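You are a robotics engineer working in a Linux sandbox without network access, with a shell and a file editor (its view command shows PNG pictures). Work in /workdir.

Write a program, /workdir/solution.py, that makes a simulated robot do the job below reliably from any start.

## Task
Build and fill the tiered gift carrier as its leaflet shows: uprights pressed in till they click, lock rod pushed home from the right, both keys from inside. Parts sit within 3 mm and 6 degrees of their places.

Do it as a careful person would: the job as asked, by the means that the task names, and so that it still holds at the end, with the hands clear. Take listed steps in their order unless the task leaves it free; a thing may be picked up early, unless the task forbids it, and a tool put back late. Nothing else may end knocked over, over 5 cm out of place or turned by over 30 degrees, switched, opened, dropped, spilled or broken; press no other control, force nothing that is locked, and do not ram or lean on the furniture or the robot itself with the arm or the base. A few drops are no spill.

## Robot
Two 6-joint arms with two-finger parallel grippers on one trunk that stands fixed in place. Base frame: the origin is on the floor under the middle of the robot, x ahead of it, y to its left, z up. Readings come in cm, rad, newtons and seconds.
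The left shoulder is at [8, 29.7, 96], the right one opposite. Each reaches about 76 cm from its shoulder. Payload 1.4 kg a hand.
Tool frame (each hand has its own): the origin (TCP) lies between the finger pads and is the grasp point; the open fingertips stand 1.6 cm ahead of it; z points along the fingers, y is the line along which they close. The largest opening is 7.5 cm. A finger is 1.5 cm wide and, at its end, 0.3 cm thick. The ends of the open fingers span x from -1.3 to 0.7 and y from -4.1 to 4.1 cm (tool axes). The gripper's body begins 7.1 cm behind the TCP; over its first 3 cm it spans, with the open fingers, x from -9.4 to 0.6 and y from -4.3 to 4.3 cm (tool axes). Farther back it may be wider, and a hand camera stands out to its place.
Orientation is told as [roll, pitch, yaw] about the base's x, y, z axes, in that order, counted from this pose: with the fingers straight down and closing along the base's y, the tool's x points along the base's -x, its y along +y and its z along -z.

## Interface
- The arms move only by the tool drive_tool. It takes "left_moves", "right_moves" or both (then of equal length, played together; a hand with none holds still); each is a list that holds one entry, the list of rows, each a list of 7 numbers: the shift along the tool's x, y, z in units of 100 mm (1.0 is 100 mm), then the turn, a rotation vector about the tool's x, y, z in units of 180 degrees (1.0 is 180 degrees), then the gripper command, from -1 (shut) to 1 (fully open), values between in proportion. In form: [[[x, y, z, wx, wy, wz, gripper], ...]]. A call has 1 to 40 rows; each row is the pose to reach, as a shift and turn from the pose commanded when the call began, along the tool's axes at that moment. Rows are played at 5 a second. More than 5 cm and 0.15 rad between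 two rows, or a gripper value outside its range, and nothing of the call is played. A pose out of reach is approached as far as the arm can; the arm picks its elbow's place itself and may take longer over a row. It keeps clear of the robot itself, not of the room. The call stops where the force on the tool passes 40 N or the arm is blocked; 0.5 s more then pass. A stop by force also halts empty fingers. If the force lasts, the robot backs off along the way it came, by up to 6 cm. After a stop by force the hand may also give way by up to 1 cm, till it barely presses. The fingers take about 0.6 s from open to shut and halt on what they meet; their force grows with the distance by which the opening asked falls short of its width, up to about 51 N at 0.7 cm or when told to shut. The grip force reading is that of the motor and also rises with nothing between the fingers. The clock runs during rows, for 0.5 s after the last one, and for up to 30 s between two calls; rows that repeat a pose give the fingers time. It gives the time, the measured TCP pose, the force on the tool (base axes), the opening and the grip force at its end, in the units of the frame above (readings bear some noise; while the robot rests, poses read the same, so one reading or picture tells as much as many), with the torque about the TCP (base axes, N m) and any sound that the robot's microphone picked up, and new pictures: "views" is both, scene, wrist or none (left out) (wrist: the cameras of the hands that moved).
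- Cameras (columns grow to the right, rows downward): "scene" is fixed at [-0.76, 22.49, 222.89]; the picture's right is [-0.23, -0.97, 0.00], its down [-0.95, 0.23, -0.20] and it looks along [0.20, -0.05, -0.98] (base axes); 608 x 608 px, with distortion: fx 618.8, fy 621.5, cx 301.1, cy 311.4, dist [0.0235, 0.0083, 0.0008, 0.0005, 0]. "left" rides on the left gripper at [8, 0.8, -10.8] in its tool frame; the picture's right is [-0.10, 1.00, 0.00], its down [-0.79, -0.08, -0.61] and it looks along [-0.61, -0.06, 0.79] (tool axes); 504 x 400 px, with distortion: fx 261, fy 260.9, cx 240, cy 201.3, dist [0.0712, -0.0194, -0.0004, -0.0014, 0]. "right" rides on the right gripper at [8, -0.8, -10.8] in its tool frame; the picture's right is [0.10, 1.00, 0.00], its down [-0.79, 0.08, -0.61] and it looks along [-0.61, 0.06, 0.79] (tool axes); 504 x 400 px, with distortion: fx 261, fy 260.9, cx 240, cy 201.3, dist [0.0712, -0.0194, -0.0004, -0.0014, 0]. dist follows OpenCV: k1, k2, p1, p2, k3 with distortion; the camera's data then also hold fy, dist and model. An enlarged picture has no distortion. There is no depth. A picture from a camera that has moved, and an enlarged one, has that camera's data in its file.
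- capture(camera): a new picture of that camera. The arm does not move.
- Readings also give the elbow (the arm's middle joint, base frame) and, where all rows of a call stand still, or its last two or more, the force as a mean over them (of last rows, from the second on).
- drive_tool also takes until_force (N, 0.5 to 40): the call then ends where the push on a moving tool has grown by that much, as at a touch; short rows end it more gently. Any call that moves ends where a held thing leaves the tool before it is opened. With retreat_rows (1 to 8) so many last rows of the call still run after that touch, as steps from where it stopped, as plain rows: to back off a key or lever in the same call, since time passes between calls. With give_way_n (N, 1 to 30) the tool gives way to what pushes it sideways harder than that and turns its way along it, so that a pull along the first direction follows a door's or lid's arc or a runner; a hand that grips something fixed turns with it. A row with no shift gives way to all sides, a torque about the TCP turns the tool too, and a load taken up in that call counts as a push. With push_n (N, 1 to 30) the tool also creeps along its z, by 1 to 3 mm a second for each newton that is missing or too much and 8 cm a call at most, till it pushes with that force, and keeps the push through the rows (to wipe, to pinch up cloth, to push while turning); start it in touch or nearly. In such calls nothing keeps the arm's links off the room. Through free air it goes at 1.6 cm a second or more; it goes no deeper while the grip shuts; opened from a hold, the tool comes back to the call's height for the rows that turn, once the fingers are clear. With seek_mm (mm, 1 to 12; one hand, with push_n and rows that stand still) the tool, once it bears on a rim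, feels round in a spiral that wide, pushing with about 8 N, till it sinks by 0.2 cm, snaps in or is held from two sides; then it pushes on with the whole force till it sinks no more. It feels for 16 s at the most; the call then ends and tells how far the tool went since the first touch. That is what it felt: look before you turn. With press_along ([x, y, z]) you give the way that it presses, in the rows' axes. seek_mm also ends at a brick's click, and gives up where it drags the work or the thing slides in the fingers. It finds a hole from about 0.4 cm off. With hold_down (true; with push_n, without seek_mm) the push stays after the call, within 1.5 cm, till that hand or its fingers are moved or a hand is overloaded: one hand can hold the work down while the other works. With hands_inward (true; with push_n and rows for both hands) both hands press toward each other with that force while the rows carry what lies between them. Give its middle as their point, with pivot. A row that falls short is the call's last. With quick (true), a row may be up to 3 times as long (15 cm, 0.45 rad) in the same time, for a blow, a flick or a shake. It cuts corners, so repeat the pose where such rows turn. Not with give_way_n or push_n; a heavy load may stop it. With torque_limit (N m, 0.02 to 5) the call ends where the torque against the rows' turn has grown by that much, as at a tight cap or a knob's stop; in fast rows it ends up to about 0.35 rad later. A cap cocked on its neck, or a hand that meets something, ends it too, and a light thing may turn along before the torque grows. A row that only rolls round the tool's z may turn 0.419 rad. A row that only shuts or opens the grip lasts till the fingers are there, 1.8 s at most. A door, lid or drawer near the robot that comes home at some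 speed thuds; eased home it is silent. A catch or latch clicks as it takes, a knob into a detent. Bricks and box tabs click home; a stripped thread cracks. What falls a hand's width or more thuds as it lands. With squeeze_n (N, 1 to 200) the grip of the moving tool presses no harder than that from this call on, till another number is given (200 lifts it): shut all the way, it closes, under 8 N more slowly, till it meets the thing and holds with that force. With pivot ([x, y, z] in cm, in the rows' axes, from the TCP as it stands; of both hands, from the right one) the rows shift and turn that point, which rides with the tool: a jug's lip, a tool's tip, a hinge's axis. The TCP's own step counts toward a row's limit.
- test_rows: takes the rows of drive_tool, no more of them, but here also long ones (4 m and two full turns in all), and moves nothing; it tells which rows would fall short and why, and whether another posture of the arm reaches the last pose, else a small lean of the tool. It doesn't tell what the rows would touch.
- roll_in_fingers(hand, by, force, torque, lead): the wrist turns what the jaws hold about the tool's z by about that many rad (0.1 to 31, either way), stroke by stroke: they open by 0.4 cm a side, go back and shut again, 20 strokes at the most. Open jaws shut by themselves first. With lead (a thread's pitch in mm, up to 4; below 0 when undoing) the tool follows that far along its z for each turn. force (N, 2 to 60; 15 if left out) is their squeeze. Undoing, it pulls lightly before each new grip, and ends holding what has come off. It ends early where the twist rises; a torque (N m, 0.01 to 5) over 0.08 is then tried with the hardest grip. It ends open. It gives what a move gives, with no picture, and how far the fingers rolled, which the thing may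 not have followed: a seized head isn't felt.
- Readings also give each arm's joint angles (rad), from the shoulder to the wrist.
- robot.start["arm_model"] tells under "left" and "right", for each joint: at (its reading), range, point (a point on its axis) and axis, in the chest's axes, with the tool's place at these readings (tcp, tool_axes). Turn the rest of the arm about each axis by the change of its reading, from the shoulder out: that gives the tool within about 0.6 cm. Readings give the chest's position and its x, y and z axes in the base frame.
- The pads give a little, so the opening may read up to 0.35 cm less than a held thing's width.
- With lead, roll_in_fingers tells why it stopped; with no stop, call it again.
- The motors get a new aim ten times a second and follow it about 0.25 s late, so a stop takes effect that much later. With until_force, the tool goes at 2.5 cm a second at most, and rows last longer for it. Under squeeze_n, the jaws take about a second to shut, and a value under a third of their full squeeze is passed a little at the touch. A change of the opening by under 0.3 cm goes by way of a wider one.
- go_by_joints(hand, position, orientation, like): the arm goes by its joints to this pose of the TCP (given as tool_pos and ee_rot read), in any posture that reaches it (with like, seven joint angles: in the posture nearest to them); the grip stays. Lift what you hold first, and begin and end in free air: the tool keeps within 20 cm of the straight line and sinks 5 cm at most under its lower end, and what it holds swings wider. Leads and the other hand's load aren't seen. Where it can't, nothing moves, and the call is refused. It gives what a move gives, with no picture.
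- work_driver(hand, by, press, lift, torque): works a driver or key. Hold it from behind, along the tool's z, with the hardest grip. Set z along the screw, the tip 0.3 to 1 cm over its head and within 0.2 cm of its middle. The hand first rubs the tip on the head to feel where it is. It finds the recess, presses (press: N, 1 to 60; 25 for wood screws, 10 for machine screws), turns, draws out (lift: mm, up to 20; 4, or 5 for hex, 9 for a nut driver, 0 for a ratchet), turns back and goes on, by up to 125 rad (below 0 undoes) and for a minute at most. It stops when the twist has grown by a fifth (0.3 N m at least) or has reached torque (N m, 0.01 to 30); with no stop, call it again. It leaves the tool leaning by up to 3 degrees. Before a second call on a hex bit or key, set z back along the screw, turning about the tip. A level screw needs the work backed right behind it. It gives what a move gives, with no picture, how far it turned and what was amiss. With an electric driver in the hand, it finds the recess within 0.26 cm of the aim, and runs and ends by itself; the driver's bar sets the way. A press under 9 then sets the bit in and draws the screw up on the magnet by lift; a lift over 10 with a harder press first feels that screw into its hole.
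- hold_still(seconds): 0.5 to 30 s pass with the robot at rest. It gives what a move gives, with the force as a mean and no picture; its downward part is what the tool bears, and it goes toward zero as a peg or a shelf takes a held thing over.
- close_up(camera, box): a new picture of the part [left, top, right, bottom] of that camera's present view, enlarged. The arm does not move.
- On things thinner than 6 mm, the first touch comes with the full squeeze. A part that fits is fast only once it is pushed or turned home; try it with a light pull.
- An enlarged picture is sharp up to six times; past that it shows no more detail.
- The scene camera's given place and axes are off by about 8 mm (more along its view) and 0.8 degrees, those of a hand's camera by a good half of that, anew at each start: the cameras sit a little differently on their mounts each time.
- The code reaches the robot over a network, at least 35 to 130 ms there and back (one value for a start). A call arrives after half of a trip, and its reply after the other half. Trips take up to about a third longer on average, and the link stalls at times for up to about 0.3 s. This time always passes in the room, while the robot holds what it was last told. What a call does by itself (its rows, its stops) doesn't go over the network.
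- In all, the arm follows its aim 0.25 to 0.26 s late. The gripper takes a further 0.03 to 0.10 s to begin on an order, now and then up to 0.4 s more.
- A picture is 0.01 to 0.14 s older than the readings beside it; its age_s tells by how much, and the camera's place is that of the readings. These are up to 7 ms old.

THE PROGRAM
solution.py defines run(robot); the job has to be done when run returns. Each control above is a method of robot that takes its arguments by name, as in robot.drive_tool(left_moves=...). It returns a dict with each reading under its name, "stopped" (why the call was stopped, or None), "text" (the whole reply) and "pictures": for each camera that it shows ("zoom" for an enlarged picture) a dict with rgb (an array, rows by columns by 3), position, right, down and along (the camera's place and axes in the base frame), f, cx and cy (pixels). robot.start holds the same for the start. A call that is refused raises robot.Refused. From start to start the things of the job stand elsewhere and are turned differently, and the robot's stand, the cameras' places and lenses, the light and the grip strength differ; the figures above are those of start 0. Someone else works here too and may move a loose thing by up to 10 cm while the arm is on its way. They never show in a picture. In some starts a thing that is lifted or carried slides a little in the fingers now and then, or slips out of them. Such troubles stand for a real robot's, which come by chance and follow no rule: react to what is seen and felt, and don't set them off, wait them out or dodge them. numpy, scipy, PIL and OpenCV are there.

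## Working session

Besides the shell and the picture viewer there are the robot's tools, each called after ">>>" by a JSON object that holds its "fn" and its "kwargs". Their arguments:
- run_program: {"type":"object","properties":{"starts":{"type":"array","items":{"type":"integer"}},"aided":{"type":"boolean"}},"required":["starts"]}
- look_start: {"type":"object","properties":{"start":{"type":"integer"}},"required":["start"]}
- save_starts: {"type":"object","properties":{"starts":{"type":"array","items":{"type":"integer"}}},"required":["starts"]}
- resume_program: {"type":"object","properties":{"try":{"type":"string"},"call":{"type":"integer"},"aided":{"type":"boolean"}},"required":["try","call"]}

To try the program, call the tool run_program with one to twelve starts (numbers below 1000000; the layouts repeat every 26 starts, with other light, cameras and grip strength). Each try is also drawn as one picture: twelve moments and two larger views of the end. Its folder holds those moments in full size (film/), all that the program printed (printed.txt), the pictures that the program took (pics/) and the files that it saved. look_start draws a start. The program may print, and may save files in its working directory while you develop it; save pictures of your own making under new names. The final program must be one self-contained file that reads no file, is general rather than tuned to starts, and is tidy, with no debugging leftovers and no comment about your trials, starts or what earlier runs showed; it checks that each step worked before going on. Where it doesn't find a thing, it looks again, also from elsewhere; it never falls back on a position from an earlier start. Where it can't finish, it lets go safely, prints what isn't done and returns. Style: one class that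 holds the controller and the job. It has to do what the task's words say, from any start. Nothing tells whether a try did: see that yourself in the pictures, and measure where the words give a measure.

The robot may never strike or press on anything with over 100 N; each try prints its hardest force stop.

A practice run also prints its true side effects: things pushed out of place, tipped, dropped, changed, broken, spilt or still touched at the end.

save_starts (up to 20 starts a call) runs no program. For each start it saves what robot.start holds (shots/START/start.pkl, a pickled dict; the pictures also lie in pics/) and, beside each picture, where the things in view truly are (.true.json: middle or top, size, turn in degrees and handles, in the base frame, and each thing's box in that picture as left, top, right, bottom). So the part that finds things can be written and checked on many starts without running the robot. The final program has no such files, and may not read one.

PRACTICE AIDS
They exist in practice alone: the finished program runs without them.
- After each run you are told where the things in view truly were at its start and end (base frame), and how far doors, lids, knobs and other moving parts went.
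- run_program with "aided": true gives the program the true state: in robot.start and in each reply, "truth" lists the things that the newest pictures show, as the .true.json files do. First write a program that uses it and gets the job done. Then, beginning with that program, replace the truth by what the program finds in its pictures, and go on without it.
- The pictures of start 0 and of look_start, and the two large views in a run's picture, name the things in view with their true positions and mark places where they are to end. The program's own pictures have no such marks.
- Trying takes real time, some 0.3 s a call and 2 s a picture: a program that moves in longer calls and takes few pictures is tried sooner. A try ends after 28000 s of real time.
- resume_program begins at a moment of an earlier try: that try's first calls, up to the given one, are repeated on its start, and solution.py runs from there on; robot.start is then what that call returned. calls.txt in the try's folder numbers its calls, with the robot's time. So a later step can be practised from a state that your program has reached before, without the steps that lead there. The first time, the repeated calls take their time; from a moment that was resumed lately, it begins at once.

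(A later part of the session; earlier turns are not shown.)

```bash
cd /workdir && cat src/i_plan.py; cat dev/addon.py; cat dev/conf_drop.py; cat dev/conf_full.py
```

```text
    # ------------------------------------------------------------ planning how to hold a part

    def make_leg(self, part, grips, frames, offsets, costs, spare, back, leans=(0,)):
        """Each grip with the part at each of the frames: the tool poses on the way there, and what each hand makes of them."""
        tools = np.array(frames)[None] @ np.array([grip.tool for grip in grips])[:, None]
        widths = np.array([[grip.width] for grip in grips])
        costs = np.hstack([costs + np.zeros(tools.shape[:2]) + ((widths + 1.5) * lean) ** 2 * 6 for lean in leans])
        tools = np.hstack([leaned(tools, widths, lean) for lean in leans])
        tools = np.stack([pose(offset) @ tools for offset in [0 * Z, *offsets]] + [tools @ pose(-Z * back)], axis=2)
        room = np.array([joint_room(hand.arm, tools).min(-1) for hand in self.hands])
        level, outline = tools[:, :, 0, 2], np.vstack([shape.hull for shape in (*self.jaws, self.palm)])
        lowest = (level[..., :3] @ outline.T).min(-1) + level[..., 3] - widths / 2 * np.abs(level[..., 1]) - self.height()
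        cost = np.where((room > 0.07) & (costs < 7) & (lowest > -0.3), cramp(room), np.inf) + costs
        return Record(part=part, grips=grips, frames=list(frames) * len(leans), tools=tools, cost=cost, spare=spare,
                      checked=np.zeros(cost.shape, bool),
                      obstacles=self.bodies(other for other in self.parts if other is not part) + [self.trunk])

    def check(self, leg, index):
        """Add what the clearances and the arm's errors cost for one way to hold the part."""
        hand, grip, least = self.hands[index[0]], leg.grips[index[1]], 9.0
        tools, own, beyond = leg.tools[index[1:]], [(leg.part.shape, leg.frames[index[2]])], 0.0
        for number, tool in enumerate(tools):
            movers = self.gripper(tool, grip.width + 2 * leg.spare)
            least = min(least, gap_between(movers, leg.obstacles), gap_between(movers, own) + 0.3 if number == 0 else 9)
            if least < 0.15:
                break
            body, arm = skins(movers), self.arm_bodies(hand, joint_angles(hand.arm, tool))[1:]
            body = body[np.linalg.norm(body - tool[:3, 3], axis=1) > 4.5]
            least = min(least, self.free_gaps(body).min() - 0.3, gap_between(arm, leg.obstacles[:-1]) - 0.9)
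            beyond = max(beyond, -0.3 - self.free_gaps(skins(arm[1:])).min())
        extra = np.inf
        if least >= 0.15 and beyond < 2:
            true, read = joint_room(hand.arm, np.array([tools, [self.reading_for(hand, tool) for tool in tools]])).min(1)
            if read > 0.015:
                extra = 2 * max(0.0, 0.7 - least) ** 2 / least + 12 * beyond ** 2 + max(0.0, cramp(read) - cramp(true))
        leg.checked[index], leg.cost[index] = True, leg.cost[index] + extra

    def grip_costs(self, part, grips):
        """For each hand and grip; those like one that has failed cost more."""
        costs = np.array([[grip.cost for grip in grips]] * 2)
        for hand, tool in part.failed:
            costs[int(hand is self.hands[1])] += [0.4 + 2 * math.exp(-(apart(tool, grip.tool)[1] / 0.25) ** 2) for grip in grips]
        return costs

    def best_of(self, leg, costs=0.0, only=None):
        """The cheapest way to do a single leg, with any hand or only one: the hand, its pose and the part's."""
        costs = costs + np.array([[0 if only is None or only is hand else np.inf] for hand in self.hands])
        for _ in range(1500):
            totals = leg.cost + costs[..., None]
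            index = np.unravel_index(totals.argmin(), totals.shape)
            if not np.isfinite(totals[index]):
                break
            if leg.checked[index]:
                return self.hands[index[0]], leg.tools[index[1:]][0], leg.frames[index[2]]
            self.check(leg, index)
        raise Setback('no hand gets there')

    def cheapest(self, legs):
        """The cheapest way from the first leg to the last; at each leg between, the part is set down and gripped anew."""
        pick, *stages, place = legs
        part, grips = pick.part, self.grip_costs(pick.part, pick.grips)
        for _ in range(5000):
            held, lying = [pick.cost.min(-1) + grips], []
            for stage in stages:
                lying.append((held[-1][..., None] + stage.cost).min((0, 1)))
                held.append((stage.cost + lying[-1]).min(-1) + grips)
            totals = held.pop() + place.cost.min(-1)
            if not np.isfinite(totals.min()):
                break
            way = np.unravel_index(totals.argmin(), totals.shape)
            uses = [(place, (*way, place.cost[way].argmin()))]
            for stage in stages[::-1]:
                spot, later = (stage.cost[way] + lying.pop()).argmin(), way
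                way = np.unravel_index((held.pop() + stage.cost[..., spot]).argmin(), totals.shape)
                uses = [(stage, (*way, spot)), (stage, (*later, spot))] + uses
            start, (leg, end) = (*way, pick.cost[way].argmin()), uses[0]
            waiting = [(leg, index) for leg, index in [(pick, start), *uses[::-1]] if not leg.checked[index]]
            if not waiting:
                return Record(part=part, cost=totals.min(), hand=self.hands[way[0]], grip=pick.grips[way[1]],
                              pick=pick.tools[start[1:]][0], goal=leg.frames[end[2]], path=None, astray=part.parent is self.base)
            self.check(*waiting[0])
        return None

    def places(self, part, step):
        """The poses, in the base's frame, in which the part may be let go, and their costs."""
        places = [(step.place @ twin, 0.0) for twin in part.kind.twins]
        if part.name == 'key':
            places = [(step.place @ pose((-short, 0, 0.06), turn(Y * 2 * DEG)), short ** 2) for short in (0.9, 1.3)]
        if part.name in ('finger', 'tin') and step.place[0, 3]:
            for lean in (7 * DEG, 12 * DEG):
                tipped = pose(Z * part.shape.hull[:, 0].max() * math.sin(lean), turn(-Y * lean * np.sign(step.place[0, 3])))
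                places += [(step.place @ tipped @ twin, 40 * lean ** 2) for twin in part.kind.twins]
        return places

    def stages(self, part, rest, farthest, count):
        """Free spots on the table where the part could be set down; it costs if it may overhang."""
        low, high = self.area
        free = np.ones(GRID.shape[:2], np.uint8)
        for shape, frame in self.bodies(other for other in self.parts if other is not part):
            cv2.fillConvexPoly(free, cv2.convexHull(cells(apply(frame, shape.hull))), 0)
        spots = self.random.uniform((*(low + 2), 0), (farthest, high[1], 2 * math.pi), (100 * count, 3))
        outline = np.unique(apply(rest, part.shape.skin)[:, :2].round(), axis=0)
        points = spots[:, None, :2] + outline @ Rotation.from_rotvec(-spots[:, 2:] * Z).as_matrix()[:, :2, :2]
        columns, rows = np.clip(cells(points), 0, np.array(free.shape[::-1]) - 1).T
        gaps = cv2.distanceTransform(free, cv2.DIST_L2, 3)[rows, columns].min(0) * CELL
        fitting = np.flatnonzero((gaps > 1.5) & (points < high + 3).all((1, 2)))[:count]
        return [(flat(*spots[k, :2], self.height(), spots[k, 2]) @ rest, 0.2 * np.maximum(low - points[k], 0).max()) for k in fitting]

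    def pick_leg(self, part, grips):
        self.stands.least = skins(self.bodies([part]))[:, 0].max() + 1
        frames = [self.pose_of(part) @ twin for twin in part.kind.twins[:None if part.kind.even else 1]]
        return self.make_leg(part, grips, frames, [Z * 2.5], 0.0, 0.5, 5.0, part.kind.leans)

    def stage_leg(self, part, grips, rests, farthest=50):
        spots = [spot for rest in rests for spot in self.stages(part, rest, farthest, max(200 // len(rests), 50))]
        if not spots:
            raise Setback('there is no free spot on the table')
        costs = [1.5 + cost + 100 * (1 - rest_of(part.kind, frame)[2, :3] @ frame[2, :3]) for frame, cost in spots]
        return self.make_leg(part, grips, [frame for frame, _ in spots], [Z * 2.5], costs, 0.5, 5.0)

    def righting(self, part):
        """How to begin turning a fallen part the right way up; it may be let go a little short of a quarter turn."""
        flips, tips = part.kind.flips, [turn(12 * DEG * axis) for axis in (0 * X, X, -X, Y, -Y)]
        rests = [resting(part.shape.points, tip @ rest[:3, :3]) for rest in part.kind.rests for tip in tips]
        pick, stage, goal = self.pick_leg(part, flips), self.stage_leg(part, flips, rests[5:]), self.stage_leg(part, flips, rests[:5])
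        plans = (self.cheapest([pick, *[stage] * hops, goal]) for hops in range(4))
        return next((plan for plan in plans if plan), None)

    def plan(self, part, step, patient=True):
        """How to take a part in along a path to its place, or to a spot from which another grip can."""
        base, grips = self.site(step), part.kind.grips
        if rest_of(part.kind, self.pose_of(part)) is not part.kind.rest:
            return self.righting(part)
        frames, costs = zip(*self.places(part, step))
        path = [offset + (step.place[:3, 3] - frames[0][:3, 3]) * (1, 1, 0) for offset in step.path]
        offsets = [base[:3, :3] @ offset for offset in path]
        offsets += [offsets[0] * share for share in (0.25, 0.5, 0.75) if np.linalg.norm(offsets[0]) > 8]
        pick = self.pick_leg(part, grips)
        place = self.make_leg(part, grips, [base @ frame for frame in frames], offsets, np.array(costs), 0.3, 0.0)
        best = self.cheapest([pick, place])
        if best:
            best.path = [shifted(inverse(base) @ best.goal, offset) for offset in path + [0 * Z]]
        if best is None or best.cost > 6 and patient:
            with suppress(Setback):
                stage = self.stage_leg(part, grips, [part.kind.rest])
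                for hops in (1, 2, 3):
                    if hops == 1 or best is None or best.cost > 6 * hops:
                        plan = self.cheapest([pick, *[stage] * hops, place])
                        best = plan if best is None or plan and plan.cost < best.cost else best
        return best

    def foresight(self, part):
        """How to move a part that the carrier, once it stands, would put out of reach; None if there is no need or no way."""
        carrier = [(self.kinds[step.kind].shape, self.pose_of(self.base) @ step.place)
                   for step in self.steps if step.kind in ('upright', *TIERS)]
        now, later = (self.pick_leg(part, part.kind.grips) for _ in range(2))
        later.obstacles = carrier + [self.trunk]
        easy, hard = self.cheapest([now, now]), self.cheapest([later, later])
        if easy is None or hard and hard.cost < easy.cost + 10:
            return None
        stage = self.stage_leg(part, part.kind.grips, [part.kind.rest], self.middle(part)[0] - 2)
        stage.obstacles = carrier + stage.obstacles
        return self.cheapest([now, stage])

    def vantage(self, hand, part, twists):
        """A pose of the tool, well clear of everything, from which its camera tells these freedoms of a part."""
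        frame, middle = self.pose_of(part), self.middle(part)
        lead = pose(-EYE - (17 + part.shape.radius) * unit((-0.45, 0, 1)))
        tools = [flat(*middle, heading * DEG) @ pose(rotation=turn(-Y * tilt * DEG) @ DOWN) @ lead
                 for heading in range(0, 360, 20) for tilt in (-10, 5, 20, 35)]
        tools = [tool for tool in tools if joint_room(hand.arm, tool) > 0.1]
        if not tools:
            raise Setback('no hand gets there')
        costs = [[4 * self.blur(hand, tool, part, twists) + 0.5 * apart(tool, self.pose_of(hand))[1]] for tool in tools]
        views = [Record(tool=inverse(frame) @ tool, width=5.0) for tool in tools]
        return self.best_of(self.make_leg(part, views, [frame], [X, -X, Y, -Y, -Z], np.array(costs), 0.5, 0.0), only=hand)[1]

    def fence(self):
        """The parts as they are laid out tell where there is table; a stand rises just behind them, on either side."""
        if self.base.known:
            laid_out = [self.base] + [part for part in self.parts if part.credit > 0.75 and part.name != 'key']
            points, (x, y, _) = skins(self.bodies(laid_out)), self.middle(self.base)
            left, right = (points[side * (points[:, 1] - y - 8) > 0, 0].max(initial=x + 14) + 4 for side in (1, -1))
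            self.stands = Record(split=y + 8, left=left, right=right, least=0.0)
            self.area = points[:, :2].min(0), points[:, :2].max(0)

    def site(self, step):
        """The base's frame, as the part that bears this step's part has it."""
        return self.pose_of(step.support.part) @ inverse(step.support.seat) if step.support else self.pose_of(self.base)

    def choose(self, step, patient):
        """The best plan among the loose parts that would do for a step."""
        parts = [part for part in self.known() if part.name == step.kind and step.colours in (None, part.colours)
                 and not any(other.part is part for other in self.steps)]
        astray = [part for part in parts if part.parent is self.base]
        plans = [plan for plan in (self.plan(part, step, patient) for part in astray or parts) if plan]
        if not plans:
            raise Setback('no hand can take it there' if parts else 'it is not found')
        return min(plans, key=lambda plan: plan.cost)
# development add-on: logging, overlays, checkpoints (never part of the final program)
import glob,pickle,time,os,sys,traceback,json
np.set_printoptions(precision=2,suppress=True,linewidth=190)
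_lib=open('/workdir/dev/lib.py').read().split('\n',2)[2]; exec(_lib); np.set_printoptions(precision=2,suppress=True,linewidth=190)
LOG=open('log.txt','a',buffering=1); T0=time.time()
RAW=open('raw.pkl','ab')
_print=print
def log(*a): _print(*a,file=LOG)
class Spy:
    def __init__(s,robot,n=0): s.r=robot; s.n=n; s.start=robot.start; s.Refused=robot.Refused; s.last=s.arm=robot.start; s.time=robot.start['time']
    def __getattr__(s,name):
        f=getattr(s.r,name)
        def call(**kw):
            s.n+=1; s.last=f(**kw); s.time=s.last.get('time',s.time)
            if 'left_tool_pos' in s.last: s.arm=s.last
            pickle.dump(dict(n=s.n,name=name,kw=kw,r={k:v for k,v in s.last.items() if k!='pictures'},cams={k:camera_frame(p) for k,p in (s.last.get('pictures') or {}).items()}),RAW); RAW.flush()
            return s.last
        return call
def f3(v): return '['+' '.join('%.2f'%x for x in np.ravel(v))+']'
def rel(F): return f3(F[:3,3])+f3(turn_of(F)/DEG)
class Dev(CarrierBuilder):
    depth=0
    def say(s,*a): log('%4d %6.1f %4.0f '%(s.robot.n,s.robot.time,time.time()-T0)+'  '*s.depth+' '.join(map(str,a)))
    def play(s,hand,aims,opening=None,**o):
        r0=hand.reading; a0=hand.aim
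        try: CarrierBuilder.play(s,hand,aims,opening,**o)
        finally: s.report(hand,aims,o,r0,a0)
    def report(s,hand,aims,o,r0,a0):
        R=s.robot.arm
        pickle.dump(dict(n=s.robot.n,name='aim',hand=hand.name,aim=hand.aim,a0=a0,r0=r0,reading=hand.reading,q=hand.angles,load=hand.load and hand.load.name,rows=len(aims)),RAW)
        extra=[l for l in R['text'].split('\n') if not l.startswith(('time','left','right','chest'))]
        s.say('mv',hand.name[0],len(aims),'cmd',f3(aims[-1][:3,3]-a0[:3,3]),'got',f3(hand.reading[:3,3]-r0[:3,3]),'lead',f3(hand.aim[:3,3]-hand.reading[:3,3]),'F',np.round(R[hand.name+'_contact_force'],1),'op %.2f/%.2f'%(hand.opening,hand.asked),','.join(o),' | '.join(extra)[:170],s.off(hand))
    def off(s,hand):
        a=getattr(s,'adv',None)
        if not a: return ''
        tool,point=a; B=s.pose_of(s.base)[:3,:3].T
        return 'nose'+f3(B@(apply(s.pose_of(hand),point)-apply(tool,point)))+f3(B@turn_of(s.pose_of(hand)[:3,:3]@tool[:3,:3].T)/DEG)
    def see(s,view,nodes,*a,**k):
        if not nodes: return
        t=time.time(); before=[inverse(s.pose_of(view.camera))@s.pose_of(n) for n in nodes]
        CarrierBuilder.see(s,view,nodes,*a,**k)
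        txt=' '.join('%s:%.2f/%d(%.1f)'%(getattr(n,'name','jaw'),n.match,n.amount,10*np.linalg.norm(apply(b,n.shape.middle)-apply(inverse(view.frame)@s.pose_of(n),n.shape.middle))) for n,b in zip(nodes,before) if n.amount)
        s.say('see',view.camera.name,'f%d'%view.f,'%.1fs'%(time.time()-t),txt)
        known=[p for p in s.parts if p.known and not any(p is n for n in nodes)]
        im=draw(view,s.bodies(list(nodes)+known),[b for h in s.hands for b in s.robot_bodies(h)] if hasattr(nodes[0],'name') else [])
        cv2.putText(im,'%d %s'%(s.robot.n,view.camera.name),(4,16),0,0.55,(0,255,255),2)
        cv2.imwrite('v%04d.jpg'%view.n,im)
    def picture(s,camera,points=None):
        before=[h.reading for h in s.hands]; view=CarrierBuilder.picture(s,camera,points); view.n=s.robot.n
        if camera.parent:
            d=apart(camera.parent.reading@camera.local,camera_frame(s.robot.last['pictures']['zoom']))
            if d[0]>0.35: s.say('DRIFT %.2f %.2f'%(d[0],d[1]/DEG))
        if s.robot.last.get('truth'): s.truth=[t for t in getattr(s,'truth',[]) if t['name'] not in [u['name'] for u in s.robot.last['truth']]]+s.robot.last['truth']
        return view
    def reconsider(s,view,prior,w,good,f):
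        r=CarrierBuilder.reconsider(s,view,prior,w,good,f)
        if r is not prior: s.say('RETHOUGHT','arm' if good<0.75 else w[0].name)
        return r
    def pin(s,hand,p,d,miss):
        s.say('PIN %.2f'%miss); CarrierBuilder.pin(s,hand,p,d,miss)
    def save(s,tag):
        s.note(s.robot.hold_still(seconds=0.5))
        robot=s.robot; s.robot=None; reply=getattr(s,'reply',None); s.reply=None
        pickle.dump(dict(d=s.__dict__,n=robot.n,start={k:v for k,v in robot.start.items()}),open('ck_%04d_%s.pkl'%(robot.n,tag),'wb')); s.robot=robot; s.reply=reply
        open('/workdir/dev/index.txt','a').write(json.dumps([robot.time,robot.arm['left_tool_pos'],robot.arm['right_tool_pos'],os.path.abspath('ck_%04d_%s.pkl'%(robot.n,tag))])+'\n')
def wrap(name):
    def method(s,*a,**k):
        args=[getattr(x,'name',None) or (getattr(x,'part',None) and x.part.name) or (f3(x[:3,3]) if getattr(x,'shape',0)==(4,4) else '') for x in a]
        s.say('>'+name,*args); s.depth+=1
        if name=='advance': s.adv=(a[1],a[3] if len(a)>3 else (0,0,0))
        try: r=getattr(CarrierBuilder,name)(s,*a,**k)
        except Setback as e: s.say('SETBACK',e); raise
        finally:
            s.depth-=1
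            if name=='advance': s.adv=None
        if name in('choose','foresight'): s.say('plan',r and (r.hand.name,'cost %.2f'%r.cost,'' if r.path else 'staged','w',r.grip.width,'z',f3(r.pick[:3,2])))
        elif r is not None and name not in QUIET: s.say('<'+name,r if not isinstance(r,float) else '%.2f'%r)
        if name in AFTER: AFTER[name](s,*a)
        return r
    setattr(Dev,name,method)
def after_line(s,hand,step,place,*a):
    part=hand.load; s.say('off',rel(inverse(place)@inverse(s.site(step))@s.pose_of(part)),'held',rel(inverse(s.pose_of(hand))@s.pose_of(part)))
def after_watch(s,hand,*a):
    part=hand.load; T=getattr(s,'truth',[]); b=[t for t in T if t['name']=='carrier base']; s.tb=b[0] if b else getattr(s,'tb',None)
    m=apply(s.pose_of(part),part.shape.middle); L=[np.array(t['centre']) for t in T if (from_truth(t) or [0])[0]==part.name]
    if not L or not s.tb: return
    B=s.pose_of(s.base); t=min(L,key=lambda l:np.linalg.norm(l-m)); e=(m-B[:3,3])-(t-np.r_[s.tb['centre'][:2],74])
    J=s.rates_of(part)-s.rates_of(s.base); J=B[:3,:3].T@(J[:3]+np.cross(J[3:].T,m).T)
    s.say('ERR',part.name,f3(e@B[:3,:3]),'sd',f3(np.sqrt(np.diag(J@s.doubt@J.T))),'world',f3(m-t))
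def after_do(s,step):
    s.say('DONE',step.name,getattr(s,'mis','[]'))
def misfit(s,step):
    o,t,a=CarrierBuilder.misfit(s,step); s.mis=f3(o)+'tilt %.2f yaw %.1f'%(t,a/DEG); s.say('misfit',s.mis); return o,t,a
Dev.misfit=misfit
def print(*a): log(*a)
AFTER=dict(line_up=after_line,do=after_do,watch=after_watch); QUIET=('travel','park')
exec(open('/workdir/dev/conf.py').read())
for _n in WRAP:
    if hasattr(CarrierBuilder,_n): wrap(_n)
def run(robot):
    st=robot.start
    if st['time']>0:
        rows=[json.loads(l) for l in open('/workdir/dev/index.txt')]
        path=[r[3] for r in rows if abs(r[0]-st['time'])<0.3 and np.abs(np.r_[r[1],r[2]]-np.r_[st['left_tool_pos'],st['right_tool_pos']]).max()<0.08][-1]
        ck=pickle.load(open(path,'rb')); c=Dev.__new__(Dev); c.__dict__=ck['d']; c.robot=Spy(robot,ck['n']); c.robot.start=ck['start']; c.depth=0
        refresh(c); c.note(st); log('resumed',path)
    else:
        c=Dev(Spy(robot)); c.done=-1
    try: main(c)
    except Exception: traceback.print_exc(file=LOG); _print(traceback.format_exc()[-150:])
def refresh(c):
    c.kinds,old,c.steps=all_kinds(),c.steps,leaflet()
    for p in c.parts: p.kind=c.kinds[p.name]; p.shape=p.kind.shape
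    for k,(a,b) in enumerate(zip(c.steps,old)):
        if hasattr(b,'part'): a.part,a.seat,a.done=b.part,b.seat,b.done
        elif k<c.done:
            a.part=min((p for p in c.parts if p.name==a.kind),key=lambda p:apart(c.pose_of(p),c.pose_of(c.base)@a.place)[0]); a.done=True
            a.seat=min((a.place@t for t in a.part.kind.twins),key=lambda F:apart(c.pose_of(c.base)@F,c.pose_of(a.part))[1])
            c.attach(a.part,c.base,c.pose_of(c.base)@a.seat,0.05,0.3)
    c.__dict__.setdefault('surveyed',True)
    for p in c.parts: p.__dict__.setdefault('tumbled',False)
    f=CarrierBuilder(c.robot); c.links,c.palm,c.jaws=f.links,f.palm,f.jaws
    for k,v in f.__dict__.items(): c.__dict__.setdefault(k,v)
    for a,b in zip(c.hands+c.parts,f.hands+f.parts):
        for k,v in b.__dict__.items(): a.__dict__.setdefault(k,v)
exec(open('/workdir/dev/conf_full.py').read())
def rest_no(c,p): return [k for k,r in enumerate(p.kind.rests) if r is rest_of(p.kind,c.pose_of(p))][0]
def drop(c,part,height,angles):
    g=part.kind.grips; leg=c.stage_leg(part,g,[part.kind.rest]); others=c.bodies(p for p in c.parts if p is not part)
    leg.cost+=[max(0,9-min(gap_to(F[None,:3,3],others,9)[0],(F[:2,3]-c.area[0]).min()+2)) for F in leg.frames]
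    plan=c.cheapest([c.pick_leg(part,g),leg]); c.take(plan); h=plan.hand; r=c.random
    for _ in range(600):
        F=pose(plan.goal[:3,3]+height*Z,turn(Z*r.uniform(0,7))@turn(angles[r.integers(len(angles))]*DEG)@part.kind.rest[:3,:3]); T=c.tool_for(h,F)
        if joint_room(h.arm,T)>0.1 and c.path_gaps(h,[joint_angles(h.arm,T)],c.obstacles(h))[0]>1.2:
            with suppress(Setback): c.travel(h,T); break
    else: c.say('NO TILT'); c.travel(h,c.tool_for(h,shifted(plan.goal,height*Z)))
    c.set_jaws(h,7.5); c.attach(part,c.table,c.pose_of(part),1,5); part.known=False; h.load=None
def right(c,name):
    for k in range(9):
        try:
            if c.lost(): c.recover()
            for p in c.known():
                if p.tumbled:
                    c.say('FOUND',p.name,rest_no(c,p),'%.2f'%p.credit,f3(c.middle(p))); c.inspect(p); c.say('SEEN',p.name,p.known,rest_no(c,p),'%.2f'%p.credit,f3(c.middle(p)))
            up=[p for p in c.known() if rest_no(c,p)]
            if not up and not c.lost(): break
            if up:
                t=time.time(); plan=c.righting(up[0]); c.say('RIGHTING',rest_no(c,up[0]),plan and (plan.hand.name,'%.1f'%plan.cost,plan.grip.width,f3(plan.pick[:3,2]),[k for k,r in enumerate(up[0].kind.rests) if r is rest_of(up[0].kind,plan.goal)]),'%.0fs'%(time.time()-t))
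                if not plan: break
                c.carry_out(plan)
        except Setback as e:
            print('trouble: %s'%e)
            with suppress(Setback): c.recover()
    c.say('END',name,[(p.name,rest_no(c,p)) for p in c.parts if p.name==name])
PLAN=[('key',5,[80*Y,-80*Y]),('tin',7,[80*X,-80*X]),('finger',6,[65*Y,-65*Y]),('key',5,[70*X,-70*X]),('tin',9,[110*X,-110*X]),('finger',9,[100*Y,-100*Y]),('key',9,[110*Y,-110*Y,100*X,-100*X])]
def main(c):
    if c.done<0: c.survey(); c.done=0; c.save('survey')
    while c.done<len(PLAN):
        name,height,angles=PLAN[c.done]; parts=[p for p in c.known() if p.name==name and not rest_no(c,p)]
        try: drop(c,sorted(parts,key=lambda p:c.middle(p)[0])[c.done//3%len(parts)],height,angles)
        except Exception as e: print('drop failed: %r'%e); c.recover()
        right(c,name); c.done+=1; c.save('d%d'%c.done)
    c.finish()
if os.getcwd().endswith('start47'): exec(open('/workdir/dev/conf_full.py').read())
WRAP='survey overview scan take choose withdraw let_go set_down put_away advance snap_in line_up insert do park travel recover push_home confirm back_out search_table attempt finish watch examine reach_for drop_off nudge inspect foresight'.split()
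STOP=16
def main(c):
    try:
        if c.done<0: c.survey(); c.done=0; c.save('survey')
        if c.done==0: c.bring_forward()
        while c.done<min(STOP,len(c.steps)):
            c.do(c.steps[c.done]); c.done+=1; c.save('s%d'%c.done)
    except Setback as e: _print('Stopped',e)
    c.finish()
    _print('done',c.done)
```

```bash
cd /workdir && cat src/g_motion.py; cat tmp/v.py; cat dev/replay.py
```

```text
    # ------------------------------------------------------------ moving

    def call(self, control, **arguments):
        try:
            return getattr(self.robot, control)(**arguments)
        except self.robot.Refused as refusal:
            raise Setback(f'the robot refused: {refusal}') from None

    def play(self, hand, aims, opening=None, **options):
        """Lead the hand's command through these poses."""
        hand.asked = hand.asked if opening is None else opening
        grip = float(np.clip(2 * hand.asked / 7.5 - 1, -1, 1))
        for start in range(0, len(aims), 20):
            moves = [inverse(hand.aim) @ aim for aim in aims[start:start + 20]]
            rows = [[*(move[:3, 3] / 10).tolist(), *(turn_of(move) / math.pi).tolist(), grip] for move in moves]
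            reply = self.call('drive_tool', **{hand.name + '_moves': [rows]}, **options)
            self.note(reply)
            self.clicks += any(sound in str(reply.get('heard')) for sound in ('snap', 'click'))
            hand.aim = hand.aim @ pose(moves[-1][:3, 3], turn(turn_of(moves[-1])))
            if reply['stopped'] or 'out of reach' in reply['text']:
                hand.aim = hand.reading
                raise Setback(reply['stopped'] or 'the arm does not reach')
            if 'leant on' in reply['text']:
                raise Setback('the arm touched something')

    def aim_at(self, hand, aim, step=2.0, **options):
        distance, angle = apart(hand.aim, aim)
        count = max(1, math.ceil(max(distance / step, angle / 0.1)))
        self.play(hand, [blend(hand.aim, aim, (k + 1) / count) for k in range(count)], **options)

    def glide(self, hand, tool, step=2.0, **options):
        """Go straight to a true pose of the tool; the command keeps its present lead over the reading."""
        self.aim_at(hand, self.reading_for(hand, tool) @ inverse(hand.reading) @ hand.aim, step, **options)
        self.check_lead(hand, 2.8)

    def check_lead(self, hand, most):
        """The arm must have followed its command; if not, the command comes back to it."""
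        if apart(hand.aim, hand.reading)[0] > most:
            self.aim_at(hand, blend(hand.aim, hand.reading, 0.9))
            if apart(hand.aim, hand.reading)[0] > 0.7 * most:
                hand.aim = hand.reading
            raise Setback('the arm is held back')

    def set_jaws(self, hand, opening, **options):
        self.play(hand, [hand.aim], opening, **options)

    def close_in(self, hand, tool, tolerance, point=(0, 0, 0), way=None, tries=4):
        """Correct till a point that rides with the tool is where this pose has it; along the way it matters less.

        False if something holds the hand back.
        """
        lead, force = hand.aim[:3, 3] - hand.reading[:3, 3], hand.force
        for _ in range(tries):
            error = apply(tool, point) - apply(self.pose_of(hand), point)
            if way is not None:
                error -= 0.7 * way * (error @ way)
            if np.linalg.norm(error) < tolerance and apart(tool, self.pose_of(hand))[1] < 0.12 * tolerance:
                break
            self.glide(hand, tool)
            if np.linalg.norm(hand.aim[:3, 3] - hand.reading[:3, 3] - lead) > 1.1 or np.linalg.norm(hand.force - force) > 9:
                return False
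        return True

    def feel(self, hand, tool, way, press, reach):
        """Go on along the line through a pose till the command leads by `press`, or to `reach` beyond that pose."""
        for _ in range(12):
            gone = (self.pose_of(hand)[:3, 3] - tool[:3, 3]) @ way
            if (hand.aim[:3, 3] - hand.reading[:3, 3]) @ way > press or gone > reach:
                break
            self.glide(hand, shifted(tool, way * (gone + 0.35)), 0.8)

    def obstacles(self, hand, leave=None):
        parts = [part for part in self.parts if part is not leave and part is not hand.load]
        return self.bodies(parts) + self.robot_bodies(self.other(hand)) + [self.trunk]

    def free_gaps(self, points):
        """How far points are above the table and short of the stands behind the parts."""
        gaps = points[:, 2] - self.height()
        if self.stands:
            limits = np.where(points[:, 1] > self.stands.split + 3, self.stands.left, self.stands.right)
            gaps = np.minimum(gaps, np.maximum(limits, self.stands.least) - points[:, 0])
        return gaps

    def path_gaps(self, hand, path, obstacles):
        """The clearance of the hand, its wrist and its load at each posture of a path."""
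        held = [(hand.load.shape, inverse(self.pose_of(hand)) @ self.pose_of(hand.load))] if hand.load else []
        skin = skins(self.gripper(np.eye(4), max(hand.opening, hand.asked)) + held)
        points = np.array([np.vstack([apply(chain(hand.arm, angles)[0], skin), skins(self.arm_bodies(hand, angles)[2:])])
                           for angles in path])
        crowd = points.reshape(-1, 3)
        return np.minimum(gap_to(crowd, obstacles), self.free_gaps(crowd)).reshape(len(path), -1).min(1)

    def detours(self, hand, start, goal):
        """Ways (lists of postures) to the goal: by raised postures, backed off the ends, and around the front."""
        random, ways = self.random, [[start, goal]]
        backs = [-chain(hand.arm, end)[0][:3, 2] for end in (start, goal)]
        for count in range(360):
            shares = np.sort(random.random(2) * 0.3 + (0, 0.7)) if count % 2 else random.random(1)
            vias = list(start + np.outer(shares, goal - start))
            first, last = (swerved(hand.arm, end, random.uniform(0, 14) * Z + random.uniform(0, 8) * back)
                           for end, back in zip((start, goal), backs))
            if count % 3 == 0:
                vias = [swerved(hand.arm, via, random.normal((-8, 0, 2), (6, 4, 3)))
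                        for via in start + np.outer(random.uniform((0.2, 0.7), (0.7, 1)), goal - start)]
            else:
                vias += (0.08 + count / 1200) * random.normal((0, -1.2, -0.2, 0.8, 0, 0), 0.7, (len(vias), 6))
            ways.append([start, *([first] * (count % 5 < 2)), *vias[:count % 7], *([last] * (count % 4 < 2)), goal])
        return ways

    def route(self, hand, goal):
        """Postures from here to the goal along a short way that keeps well clear of everything; a load stays low over the table."""
        start, obstacles = self.posture(hand), self.obstacles(hand)
        ends = np.minimum(self.path_gaps(hand, [start, goal], obstacles), CLEARANCE) - 0.25

        def lengths(way):
            return np.r_[0, np.cumsum(np.linalg.norm(np.diff(way, axis=0) * (50, 45, 35, 25, 20, 12), axis=1) + 1e-6)]

        def along(way, shares):
            return np.array([np.interp(shares * lengths(way)[-1], lengths(way), joint) for joint in np.transpose(way)]).T

        def effort(way):
            if not np.isfinite(way).all():
                return np.inf
            tools = np.array([chain(hand.arm, angles)[0] for angles in way])
            if joint_room(hand.arm, tools[1:-1]).min(initial=1) < 0.03:
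                return np.inf
            tolls = np.ones(len(way))
            if hand.load:
                beside = np.maximum(self.area[0] - tools[:, :2, 3], 0).max(1)
                tolls += ((tools[:, 2, 3] - self.height()) / 8) ** 2 + (beside / 2) ** 2
            return np.diff(lengths(way)) @ (tolls[:-1] + tolls[1:])

        def want(way, spacing):
            length = lengths(way)[-1]
            shares = np.linspace(0, 1, 2 + math.ceil(length / spacing))
            needed = np.minimum(np.minimum(ends[0] + 0.12 * length * shares, ends[1] + 0.12 * length * shares[::-1]), CLEARANCE)
            return ((needed - self.path_gaps(hand, along(way, shares), obstacles)) / np.maximum(needed, 0.3)).max()

        best, least = None, 0.6
        for cost, way in sorted(((effort(way), way) for way in self.detours(hand, start, goal)), key=lambda entry: entry[0]):
            if cost < np.inf and least > 0 and want(way, 9.0) < max(least - 0.03, 0) and (lack := want(way, 2.0)) < least:
                best, least = way, lack
        if best is None:
            raise Setback('the way is not free')
        for _ in range(150 if hand.load else 0):
            way, number = list(along(best, np.linspace(0, 1, 6)) if len(best) < 6 else best), self.random.integers(1, 5)
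            smooth = (way[number - 1] + 2 * way[number] + way[number + 1]) / 4
            way[number] = swerved(hand.arm, smooth, self.random.normal(-Z, 2.5))
            if effort(way) < effort(best) and want(way, 9.0) <= max(least, 0) and want(way, 2.0) <= max(least, 0):
                best = way
        shares = np.linspace(0, 1, 3 + math.ceil(lengths(best)[-1] / (2.4 if least <= 0 else 1.6)))[1:]
        return along(best, shares - 0.6 * np.sin(2 * math.pi * shares) / (2 * math.pi))

    def travel(self, hand, tool, opening=None):
        """Take the tool through free air to a true pose."""
        if opening is not None and abs(opening - hand.asked) > 0.2:
            self.set_jaws(hand, opening)
        reading = self.reading_for(hand, tool)
        if joint_room(hand.arm, np.array([tool, reading])).min() < 0:
            raise Setback('the arm does not reach')
        path = self.route(hand, joint_angles(hand.arm, tool))
        leads = np.linspace(np.nan_to_num(joint_angles(hand.arm, hand.aim) - self.posture(hand)),
                            joint_angles(hand.arm, reading) - path[-1], len(path))
        aims, last = [], hand.aim
        for aim in (chain(hand.arm, angles)[0] for angles in path + leads):
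            distance, angle = apart(last, aim)
            count = math.ceil(max(distance / 4.8, angle / 0.145, 0.1))
            aims += [blend(last, aim, (k + 1) / count) for k in range(count)]
            last = aim
        self.play(hand, aims)
        self.check_lead(hand, 2.4 if hand.load else 1.3)

    def park(self, hand):
        """Swing an arm out to the side, and as far back as it takes to leave the scene camera its view."""
        work = np.array(list(product(range(28, 60, 4), range(-32, 33, 4), (75, 88))), float)

        def cost(tool):
            bodies = self.gripper(tool, 5.0) + self.arm_bodies(hand, joint_angles(hand.arm, tool))
            return hidden(np.array(self.robot.start['pictures']['scene']['position']), work, bodies).mean() - tool[0, 3] / 300

        tool = min((flat(*hand.arm.points[0, :2], height, heading * DEG * hand.side) @ pose(X * reach, DOWN)
                    for heading, reach, height in ((90, 25, 100), (115, 25, 100), (130, 32, 96))), key=cost)
        if apart(self.pose_of(hand), tool)[0] > 4:
            self.travel(hand, tool)
# v.py out.jpg height run:n[r] ... : montage of overlays (r = raw picture)
exec(open('/workdir/dev/replay.py').read()); import sys
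h=int(sys.argv[1]); ims=[]; tapes={}
for a in sys.argv[2:]:
    run,n=a.split(':')
    if n.endswith('r'):
        t=tapes.setdefault(run,None) or Tape(run); tapes[run]=t; im=(255*(t.pic(int(n[:-1]))['rgb'][...,::-1]/255.)**0.7).astype(np.uint8)
    else: im=cv2.imread('/workdir/runs/%s/v%04d.jpg'%(run,int(n)))
    ims.append(cv2.resize(im,(int(im.shape[1]*h/im.shape[0]),h),interpolation=cv2.INTER_CUBIC))
rows=[np.hstack(ims[k:k+3]) for k in range(0,len(ims),3)]; W=max(r.shape[1] for r in rows)
cv2.imwrite('/workdir/tmp/a.jpg',np.vstack([np.pad(r,((0,0),(0,W-r.shape[1]),(0,0))) for r in rows]))
# offline replay: Tape(run) is a robot that returns the recorded replies
exec(open('/workdir/dev/full.py').read())
class Tape:
    class Refused(Exception): pass
    def __init__(s,run):
        s.d=sorted(glob.glob('/workdir/runs/%s'%run) or glob.glob('/workdir/runs/%s*'%run))[0]; s.R=[e for e in raw(run) if e['name']!='aim']
        class U(pickle.Unpickler):
            def find_class(q,m,n): return globals().get(n) or super().find_class(m,n)
        s.start=U(open(sorted(glob.glob(s.d+'/ck_*'))[0],'rb')).load()['start']; s.n=0
        fs=sorted(glob.glob(s.d+'/pics/*zoom.json'),key=lambda f:int(os.path.basename(f).split('_')[0])); cl=[e for e in s.R if e['name']=='close_up']
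        s.pics={e['n']:f for e,f in zip(cl,fs[-len(cl):])}; s.by={e['n']:e for e in s.R}
    def pic(s,n):
        f=s.pics[n]; p=json.load(open(f)); p['rgb']=cv2.imread(f[:-4]+'png')[...,::-1]; return p
    def view(s,c,n):
        "notes the moves up to call n and gives its view"
        for k in range(s.n+1,n):
            if s.by[k]['name']!='close_up': c.note(s.by[k]['r'])
        s.n=n; name=s.by[n]['kw']['camera']; cam=c.scene if name=='scene' else [h.camera for h in c.hands if h.name==name][0]
        v=make_view(s.pic(n),c.pose_of(cam)); v.camera=cam; v.n=n; return v
    def shots(s): return [(n,s.by[n]['kw']['camera']) for n in s.pics]
    def truth(s,upto):
        out=[]
        for n in range(1,upto+1):
            for t in s.by[n]['r'].get('truth') or []:
                out=[o for o in out if o['name']!=t['name'] or np.linalg.norm(np.subtract(o['centre'],t['centre']))>1.5]+[t]
        return out
def errors(c,T):
    out=[]
    for p in c.known():
        m=apply(c.pose_of(p),p.shape.middle); L=[apply(F,p.shape.middle) for k,F in filter(None,map(from_truth,T)) if k==p.name]
        if L: out.append('%s%s'%(p.name[:3],np.round(min((m-l for l in L),key=np.linalg.norm),1)))
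    return ' '.join(out)
def scores(c): return ' '.join('%s%.2f'%(p.name[:3],p.match) for p in c.known() if p.amount>6)
```

```bash
cd /workdir && awk '$1>=405 && $1<=440' runs/037_start47/log.txt | cut -c1-260 | head -70
```

```text
 405  678.7  684         see right f460 0.5s base:0.77/76(1.7) upright:0.91/64(2.0) round:0.94/54(1.8) slotted:0.88/343(1.9) finger:0.97/108(2.8) lid:0.79/28(2.3) bar:0.97/81(2.5)
 405  678.7  684         see right f460 0.1s finger:0.97/108(0.6)
 406  678.7  686         see scene f2830 0.6s base:0.90/266(0.1) upright:0.87/182(0.1) round:0.93/90(0.0) slotted:0.92/225(0.1) finger:0.73/82(0.3)
 406  678.7  686         see scene f2830 0.0s finger:0.80/82(0.1)
 406  678.7  686       <examine True
 406  678.7  686       misfit [0.08 0.05 0.02]tilt 0.06 yaw 0.7
 406  678.7  686 DONE left tea finger [0.08 0.05 0.02]tilt 0.06 yaw 0.7
 407  681.2  687 >do right tea finger
 407  681.2  687   >attempt right tea finger
 407  681.2  687     >choose right tea finger 
 407  681.2  687     plan ('right', 'cost 8.05', 'staged', 'w', 2.97, 'z', '[0.09 -0.22 -0.97]')
 407  681.2  687     >take finger
 407  681.2  687       >reach_for finger
 407  681.2  687         >park left
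 407  681.2  687         >travel right [58.94 -35.86 82.01] 
 408  683.5  688           mv r 1 cmd [0.00 0.00 0.00] got [0.08 0.04 0.02] lead [0.04 -0.06 0.12] F [ 0.2  1.5 -0.2] op 3.98/3.97   
 410  692.7  693           mv r 37 cmd [9.45 -45.87 -7.05] got [9.56 -45.87 -6.74] lead [-0.06 -0.06 -0.19] F [-1.  -0.4 -0.3] op 3.98/3.97   
 411  692.7  694         see right f266 0.5s finger:0.87/96(8.0) finger:0.91/66(1.0)
 412  692.7  696         see right f417 0.1s finger:0.10/134(0.0)
 412  692.7  696         see right f417 0.3s finger:0.10/134(0.0)
 412  692.7  696         see right f417 0.1s finger:0.10/134(0.0)
 412  692.7  696         SETBACK it has been moved
 412  692.7  696       SETBACK it has been moved
 412  692.7  696     SETBACK it has been moved
 412  692.7  696   >recover
 412  692.7  696     >overview
 412  692.7  696       >park left
 412  692.7  696       >park right
 412  692.7  696         >travel right [6.00 -55.01 100.00]
 415  703.9  701           mv r 41 cmd [-53.83 -20.21 17.39] got [-54.00 -20.58 17.10] lead [0.11 0.31 0.11] F [-0.1 -0.9  1. ] op 3.98/3.97   
 416  703.9  703       see scene f1018 0.2s base:0.92/250(0.0) upright:0.89/79(0.0) upright:0.88/64(0.0) round:0.96/103(0.0) slotted:0.98/456(0.0) finger:0.99/52(0.8) lid:0.98/348(0.0) rod:1.00/90(0.0) bar:0.78/12(0.0) key:0.98/35(0.0)
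 417  703.9  704       see scene f1018 0.2s base:0.91/250(0.0) upright:0.89/79(0.0) upright:0.85/64(0.0) round:0.96/103(0.0) slotted:0.98/456(0.0) finger:0.99/52(0.1) lid:0.98/348(0.0) rod:1.00/90(0.0) bar:0.95/12(0.0) key:0.98/35(0.0)
 420  703.9  707       see scene f1295 0.1s base:0.98/58(0.0) upright:0.90/79(0.0) round:0.92/27(0.0) slotted:0.97/105(0.0) finger:0.98/98(0.0) rod:1.00/88(0.0) key:0.98/45(0.0) key:0.96/30(0.0)
 420  703.9  707       see scene f1098 0.2s base:0.92/271(0.0) upright:0.94/85(0.0) upright:0.87/70(0.0) round:0.94/112(0.0) slotted:0.98/492(0.0) finger:0.99/56(0.0) finger:0.98/47(0.0) lid:0.99/62(0.0) rod:1.00/97(0.0) key:0.97/38(0.0) key:0.97/26(0.0)
 420  703.9  707       see scene f1008 0.2s base:0.92/223(0.0) upright:0.91/78(0.0) upright:0.69/3(0.0) round:0.95/93(0.0) slotted:0.98/330(0.0) finger:0.99/52(0.1) lid:0.99/379(0.1) bar:0.96/202(0.4)
 420  703.9  710       see scene f1295 0.1s finger:0.95/88(0.5)
 420  703.9  710     >search_table
 420  703.9  710   >attempt right tea finger
 420  703.9  710     >inspect finger
 420  703.9  710       >park left
 420  703.9  710       >travel right [63.85 -37.96 81.87] 
 421  709.2  712         mv r 1 cmd [0.00 0.00 0.00] got [0.05 0.14 0.04] lead [0.06 0.17 0.07] F [-0.3 -0.6  0. ] op 7.48/7.50   
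 424  719.4  719         mv r 41 cmd [58.86 18.13 -17.14] got [58.86 18.13 -16.90] lead [0.05 0.17 -0.18] F [-4.4 -0.6  0.9] op 7.48/7.50   
 425  719.4  719       see right f450 0.0s 
 425  719.4  720     >choose right tea finger 
 425  719.4  720       SETBACK it is not found
 425  719.4  720     SETBACK it is not found
 425  719.4  720   >recover
 425  719.4  720     >overview
 425  719.4  720       >park left
 425  719.4  720       >park right
 425  719.4  720         >travel right [6.00 -55.01 100.00]
 428  730.1  727           mv r 41 cmd [-58.92 -18.09 17.16] got [-58.87 -18.19 16.92] lead [-0.00 0.26 0.07] F [-0.4 -0.4  0. ] op 7.48/7.50   
 429  730.1  728       see scene f1018 0.2s base:0.91/252(0.0) upright:0.90/79(0.0) upright:0.85/64(0.0) round:0.95/103(0.0) slotted:0.98/456(0.0) finger:0.99/52(0.0) lid:0.99/349(0.0) rod:1.00/90(0.0) bar:0.94/11(0.0) key:0.98/35(0.0)
 430  730.1  729       see scene f1018 0.2s base:0.92/252(0.0) upright:0.90/79(0.0) upright:0.88/64(0.0) round:0.95/103(0.0) slotted:0.98/456(0.0) finger:0.99/52(0.0) lid:0.98/349(0.0) rod:1.00/90(0.0) bar:0.89/11(0.1) key:0.97/35(0.0)
 433  730.1  733       see scene f1295 0.1s base:0.97/58(0.0) upright:0.90/79(0.0) round:0.92/27(0.0) slotted:0.97/105(0.0) finger:0.98/98(0.0) rod:1.00/88(0.0) key:0.98/45(0.0) key:0.95/30(0.0)
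 433  730.1  733       see scene f1098 0.3s base:0.92/273(0.0) upright:0.93/85(0.0) upright:0.85/70(0.0) round:0.96/112(0.0) slotted:0.98/492(0.0) finger:0.99/56(0.0) finger:0.97/47(0.0) lid:0.99/62(0.0) rod:1.00/97(0.0) key:0.98/38(0.0) key:0.97/26(0.0)
 433  730.1  734       see scene f1008 0.3s base:0.91/225(0.0) upright:0.93/78(0.0) upright:0.69/3(0.0) round:0.96/93(0.0) slotted:0.98/330(0.0) finger:0.99/52(0.0) lid:0.98/379(0.0) bar:0.97/202(0.1)
 433  730.1  736       see scene f1295 0.1s finger:0.96/88(0.5)
 433  730.1  736     >search_table
 433  730.1  736   >attempt right tea finger
 433  730.1  736     >inspect finger
 433  730.1  736       >park left
 433  730.1  736       >travel right [63.85 -37.96 81.87] 
 436  744.8  744         mv r 41 cmd [58.92 18.09 -17.17] got [58.86 18.23 -16.96] lead [0.06 0.12 -0.14] F [-2.6 -0.1 -0.1] op 7.48/7.50   
 437  744.8  744       see right f450 0.0s 
 437  744.8  745     >choose right tea finger 
 437  744.8  745       SETBACK it is not found
 437  744.8  745     SETBACK it is not found
 437  744.8  745   >recover
```

```bash
cd /workdir && OMP_NUM_THREADS=1 python3 tmp/v.py 400 037_start47:411r 037_start47:425r 037_start47:418r 037_start43:178r 037_start43:184r 037_start43:230r; grep -E "FOUND|SEEN|RIGHTING|END" runs/037_start43/log.txt | cut -c1-200
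```

```text
  62  177.4  192 FOUND key 0 0.97 [37.15 -46.33 74.91]
  65  206.7  210 SEEN key True 0 0.94 [37.12 -46.37 74.91]
  65  206.7  210 END key [('key', 0), ('key', 0)]
  91  257.6  254 FOUND tin 2 0.89 [35.42 51.48 75.51]
  94  269.6  261 SEEN tin True 2 0.80 [35.54 51.27 75.52]
  94  269.6  263 RIGHTING 2 ('left', '7.3', 4.18, '[0.78 -0.05 -0.63]', [1]) 1s
 119  311.4  301 RIGHTING 1 ('left', '3.9', 4.18, '[-0.04 -0.55 -0.84]', [0]) 1s
 146  352.3  334 FOUND tin 0 1.00 [48.32 43.75 75.43]
 149  356.4  338 SEEN tin True 0 0.88 [48.32 43.79 75.44]
 149  356.4  338 END tin [('tin', 0), ('tin', 0), ('tin', 0), ('tin', 0)]
 175  410.0  391 FOUND tin 0 0.95 [48.24 43.72 75.41]
 178  432.5  400 SEEN tin True 0 0.93 [48.28 43.77 75.41]
 178  432.5  400 FOUND finger 0 0.89 [37.21 -36.20 75.25]
 184  454.7  413 SEEN finger True 3 0.61 [37.17 -36.32 75.20]
 184  454.7  415 RIGHTING 3 ('right', '6.1', 2.97, '[0.48 -0.13 -0.87]', [1]) 1s
 205  492.6  448 RIGHTING 1 ('right', '2.2', 2.97, '[-0.27 -0.57 -0.78]', [0]) 1s
 227  531.2  479 FOUND finger 0 1.00 [38.58 -36.94 75.23]
 230  537.8  492 SEEN finger False 0 1.00 [38.58 -36.93 75.22]
 238  554.3  515 FOUND finger 3 0.74 [38.35 -37.24 75.19]
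 242  576.0  528 SEEN finger True 3 0.81 [38.35 -37.23 75.19]
 242  576.0  530 RIGHTING 3 ('right', '5.2', 2.97, '[0.51 0.59 -0.63]', [1]) 1s
 263  620.2  570 RIGHTING 1 ('right', '1.8', 2.97, '[0.29 0.65 -0.71]', [0]) 1s
 288  659.2  597 FOUND finger 0 1.00 [44.33 -39.56 75.24]
 291  664.2  604 SEEN finger True 0 0.77 [44.43 -39.51 75.22]
 291  664.2  604 END finger [('finger', 0), ('finger', 0), ('finger', 0)]
 315  707.5  660 FOUND key 0 0.95 [38.56 -36.73 74.94]
 319  742.4  681 SEEN key True 0 0.87 [38.52 -36.68 74.94]
 319  742.4  681 END key [('key', 0), ('key', 0)]
 343  791.4  719 FOUND tin 0 0.98 [40.04 43.45 75.38]
 346  804.2  727 SEEN tin True 0 0.92 [40.07 43.42 75.38]
 346  804.2  727 END tin [('tin', 0), ('tin', 0), ('tin', 0), ('tin', 0)]
 370  854.8  781 FOUND finger 0 0.98 [47.87 -46.33 75.22]
 374  880.8  794 SEEN finger True 0 0.85 [47.92 -46.35 75.22]
 374  880.8  794 END finger [('finger', 0), ('finger', 0), ('finger', 0)]
 394  916.4  843 FOUND key 0 0.96 [37.38 -47.18 74.92]
 397  945.9  863 SEEN key True 0 0.87 [37.47 -47.19 74.91]
 397  945.9  863 END key [('key', 0), ('key', 0)]
```

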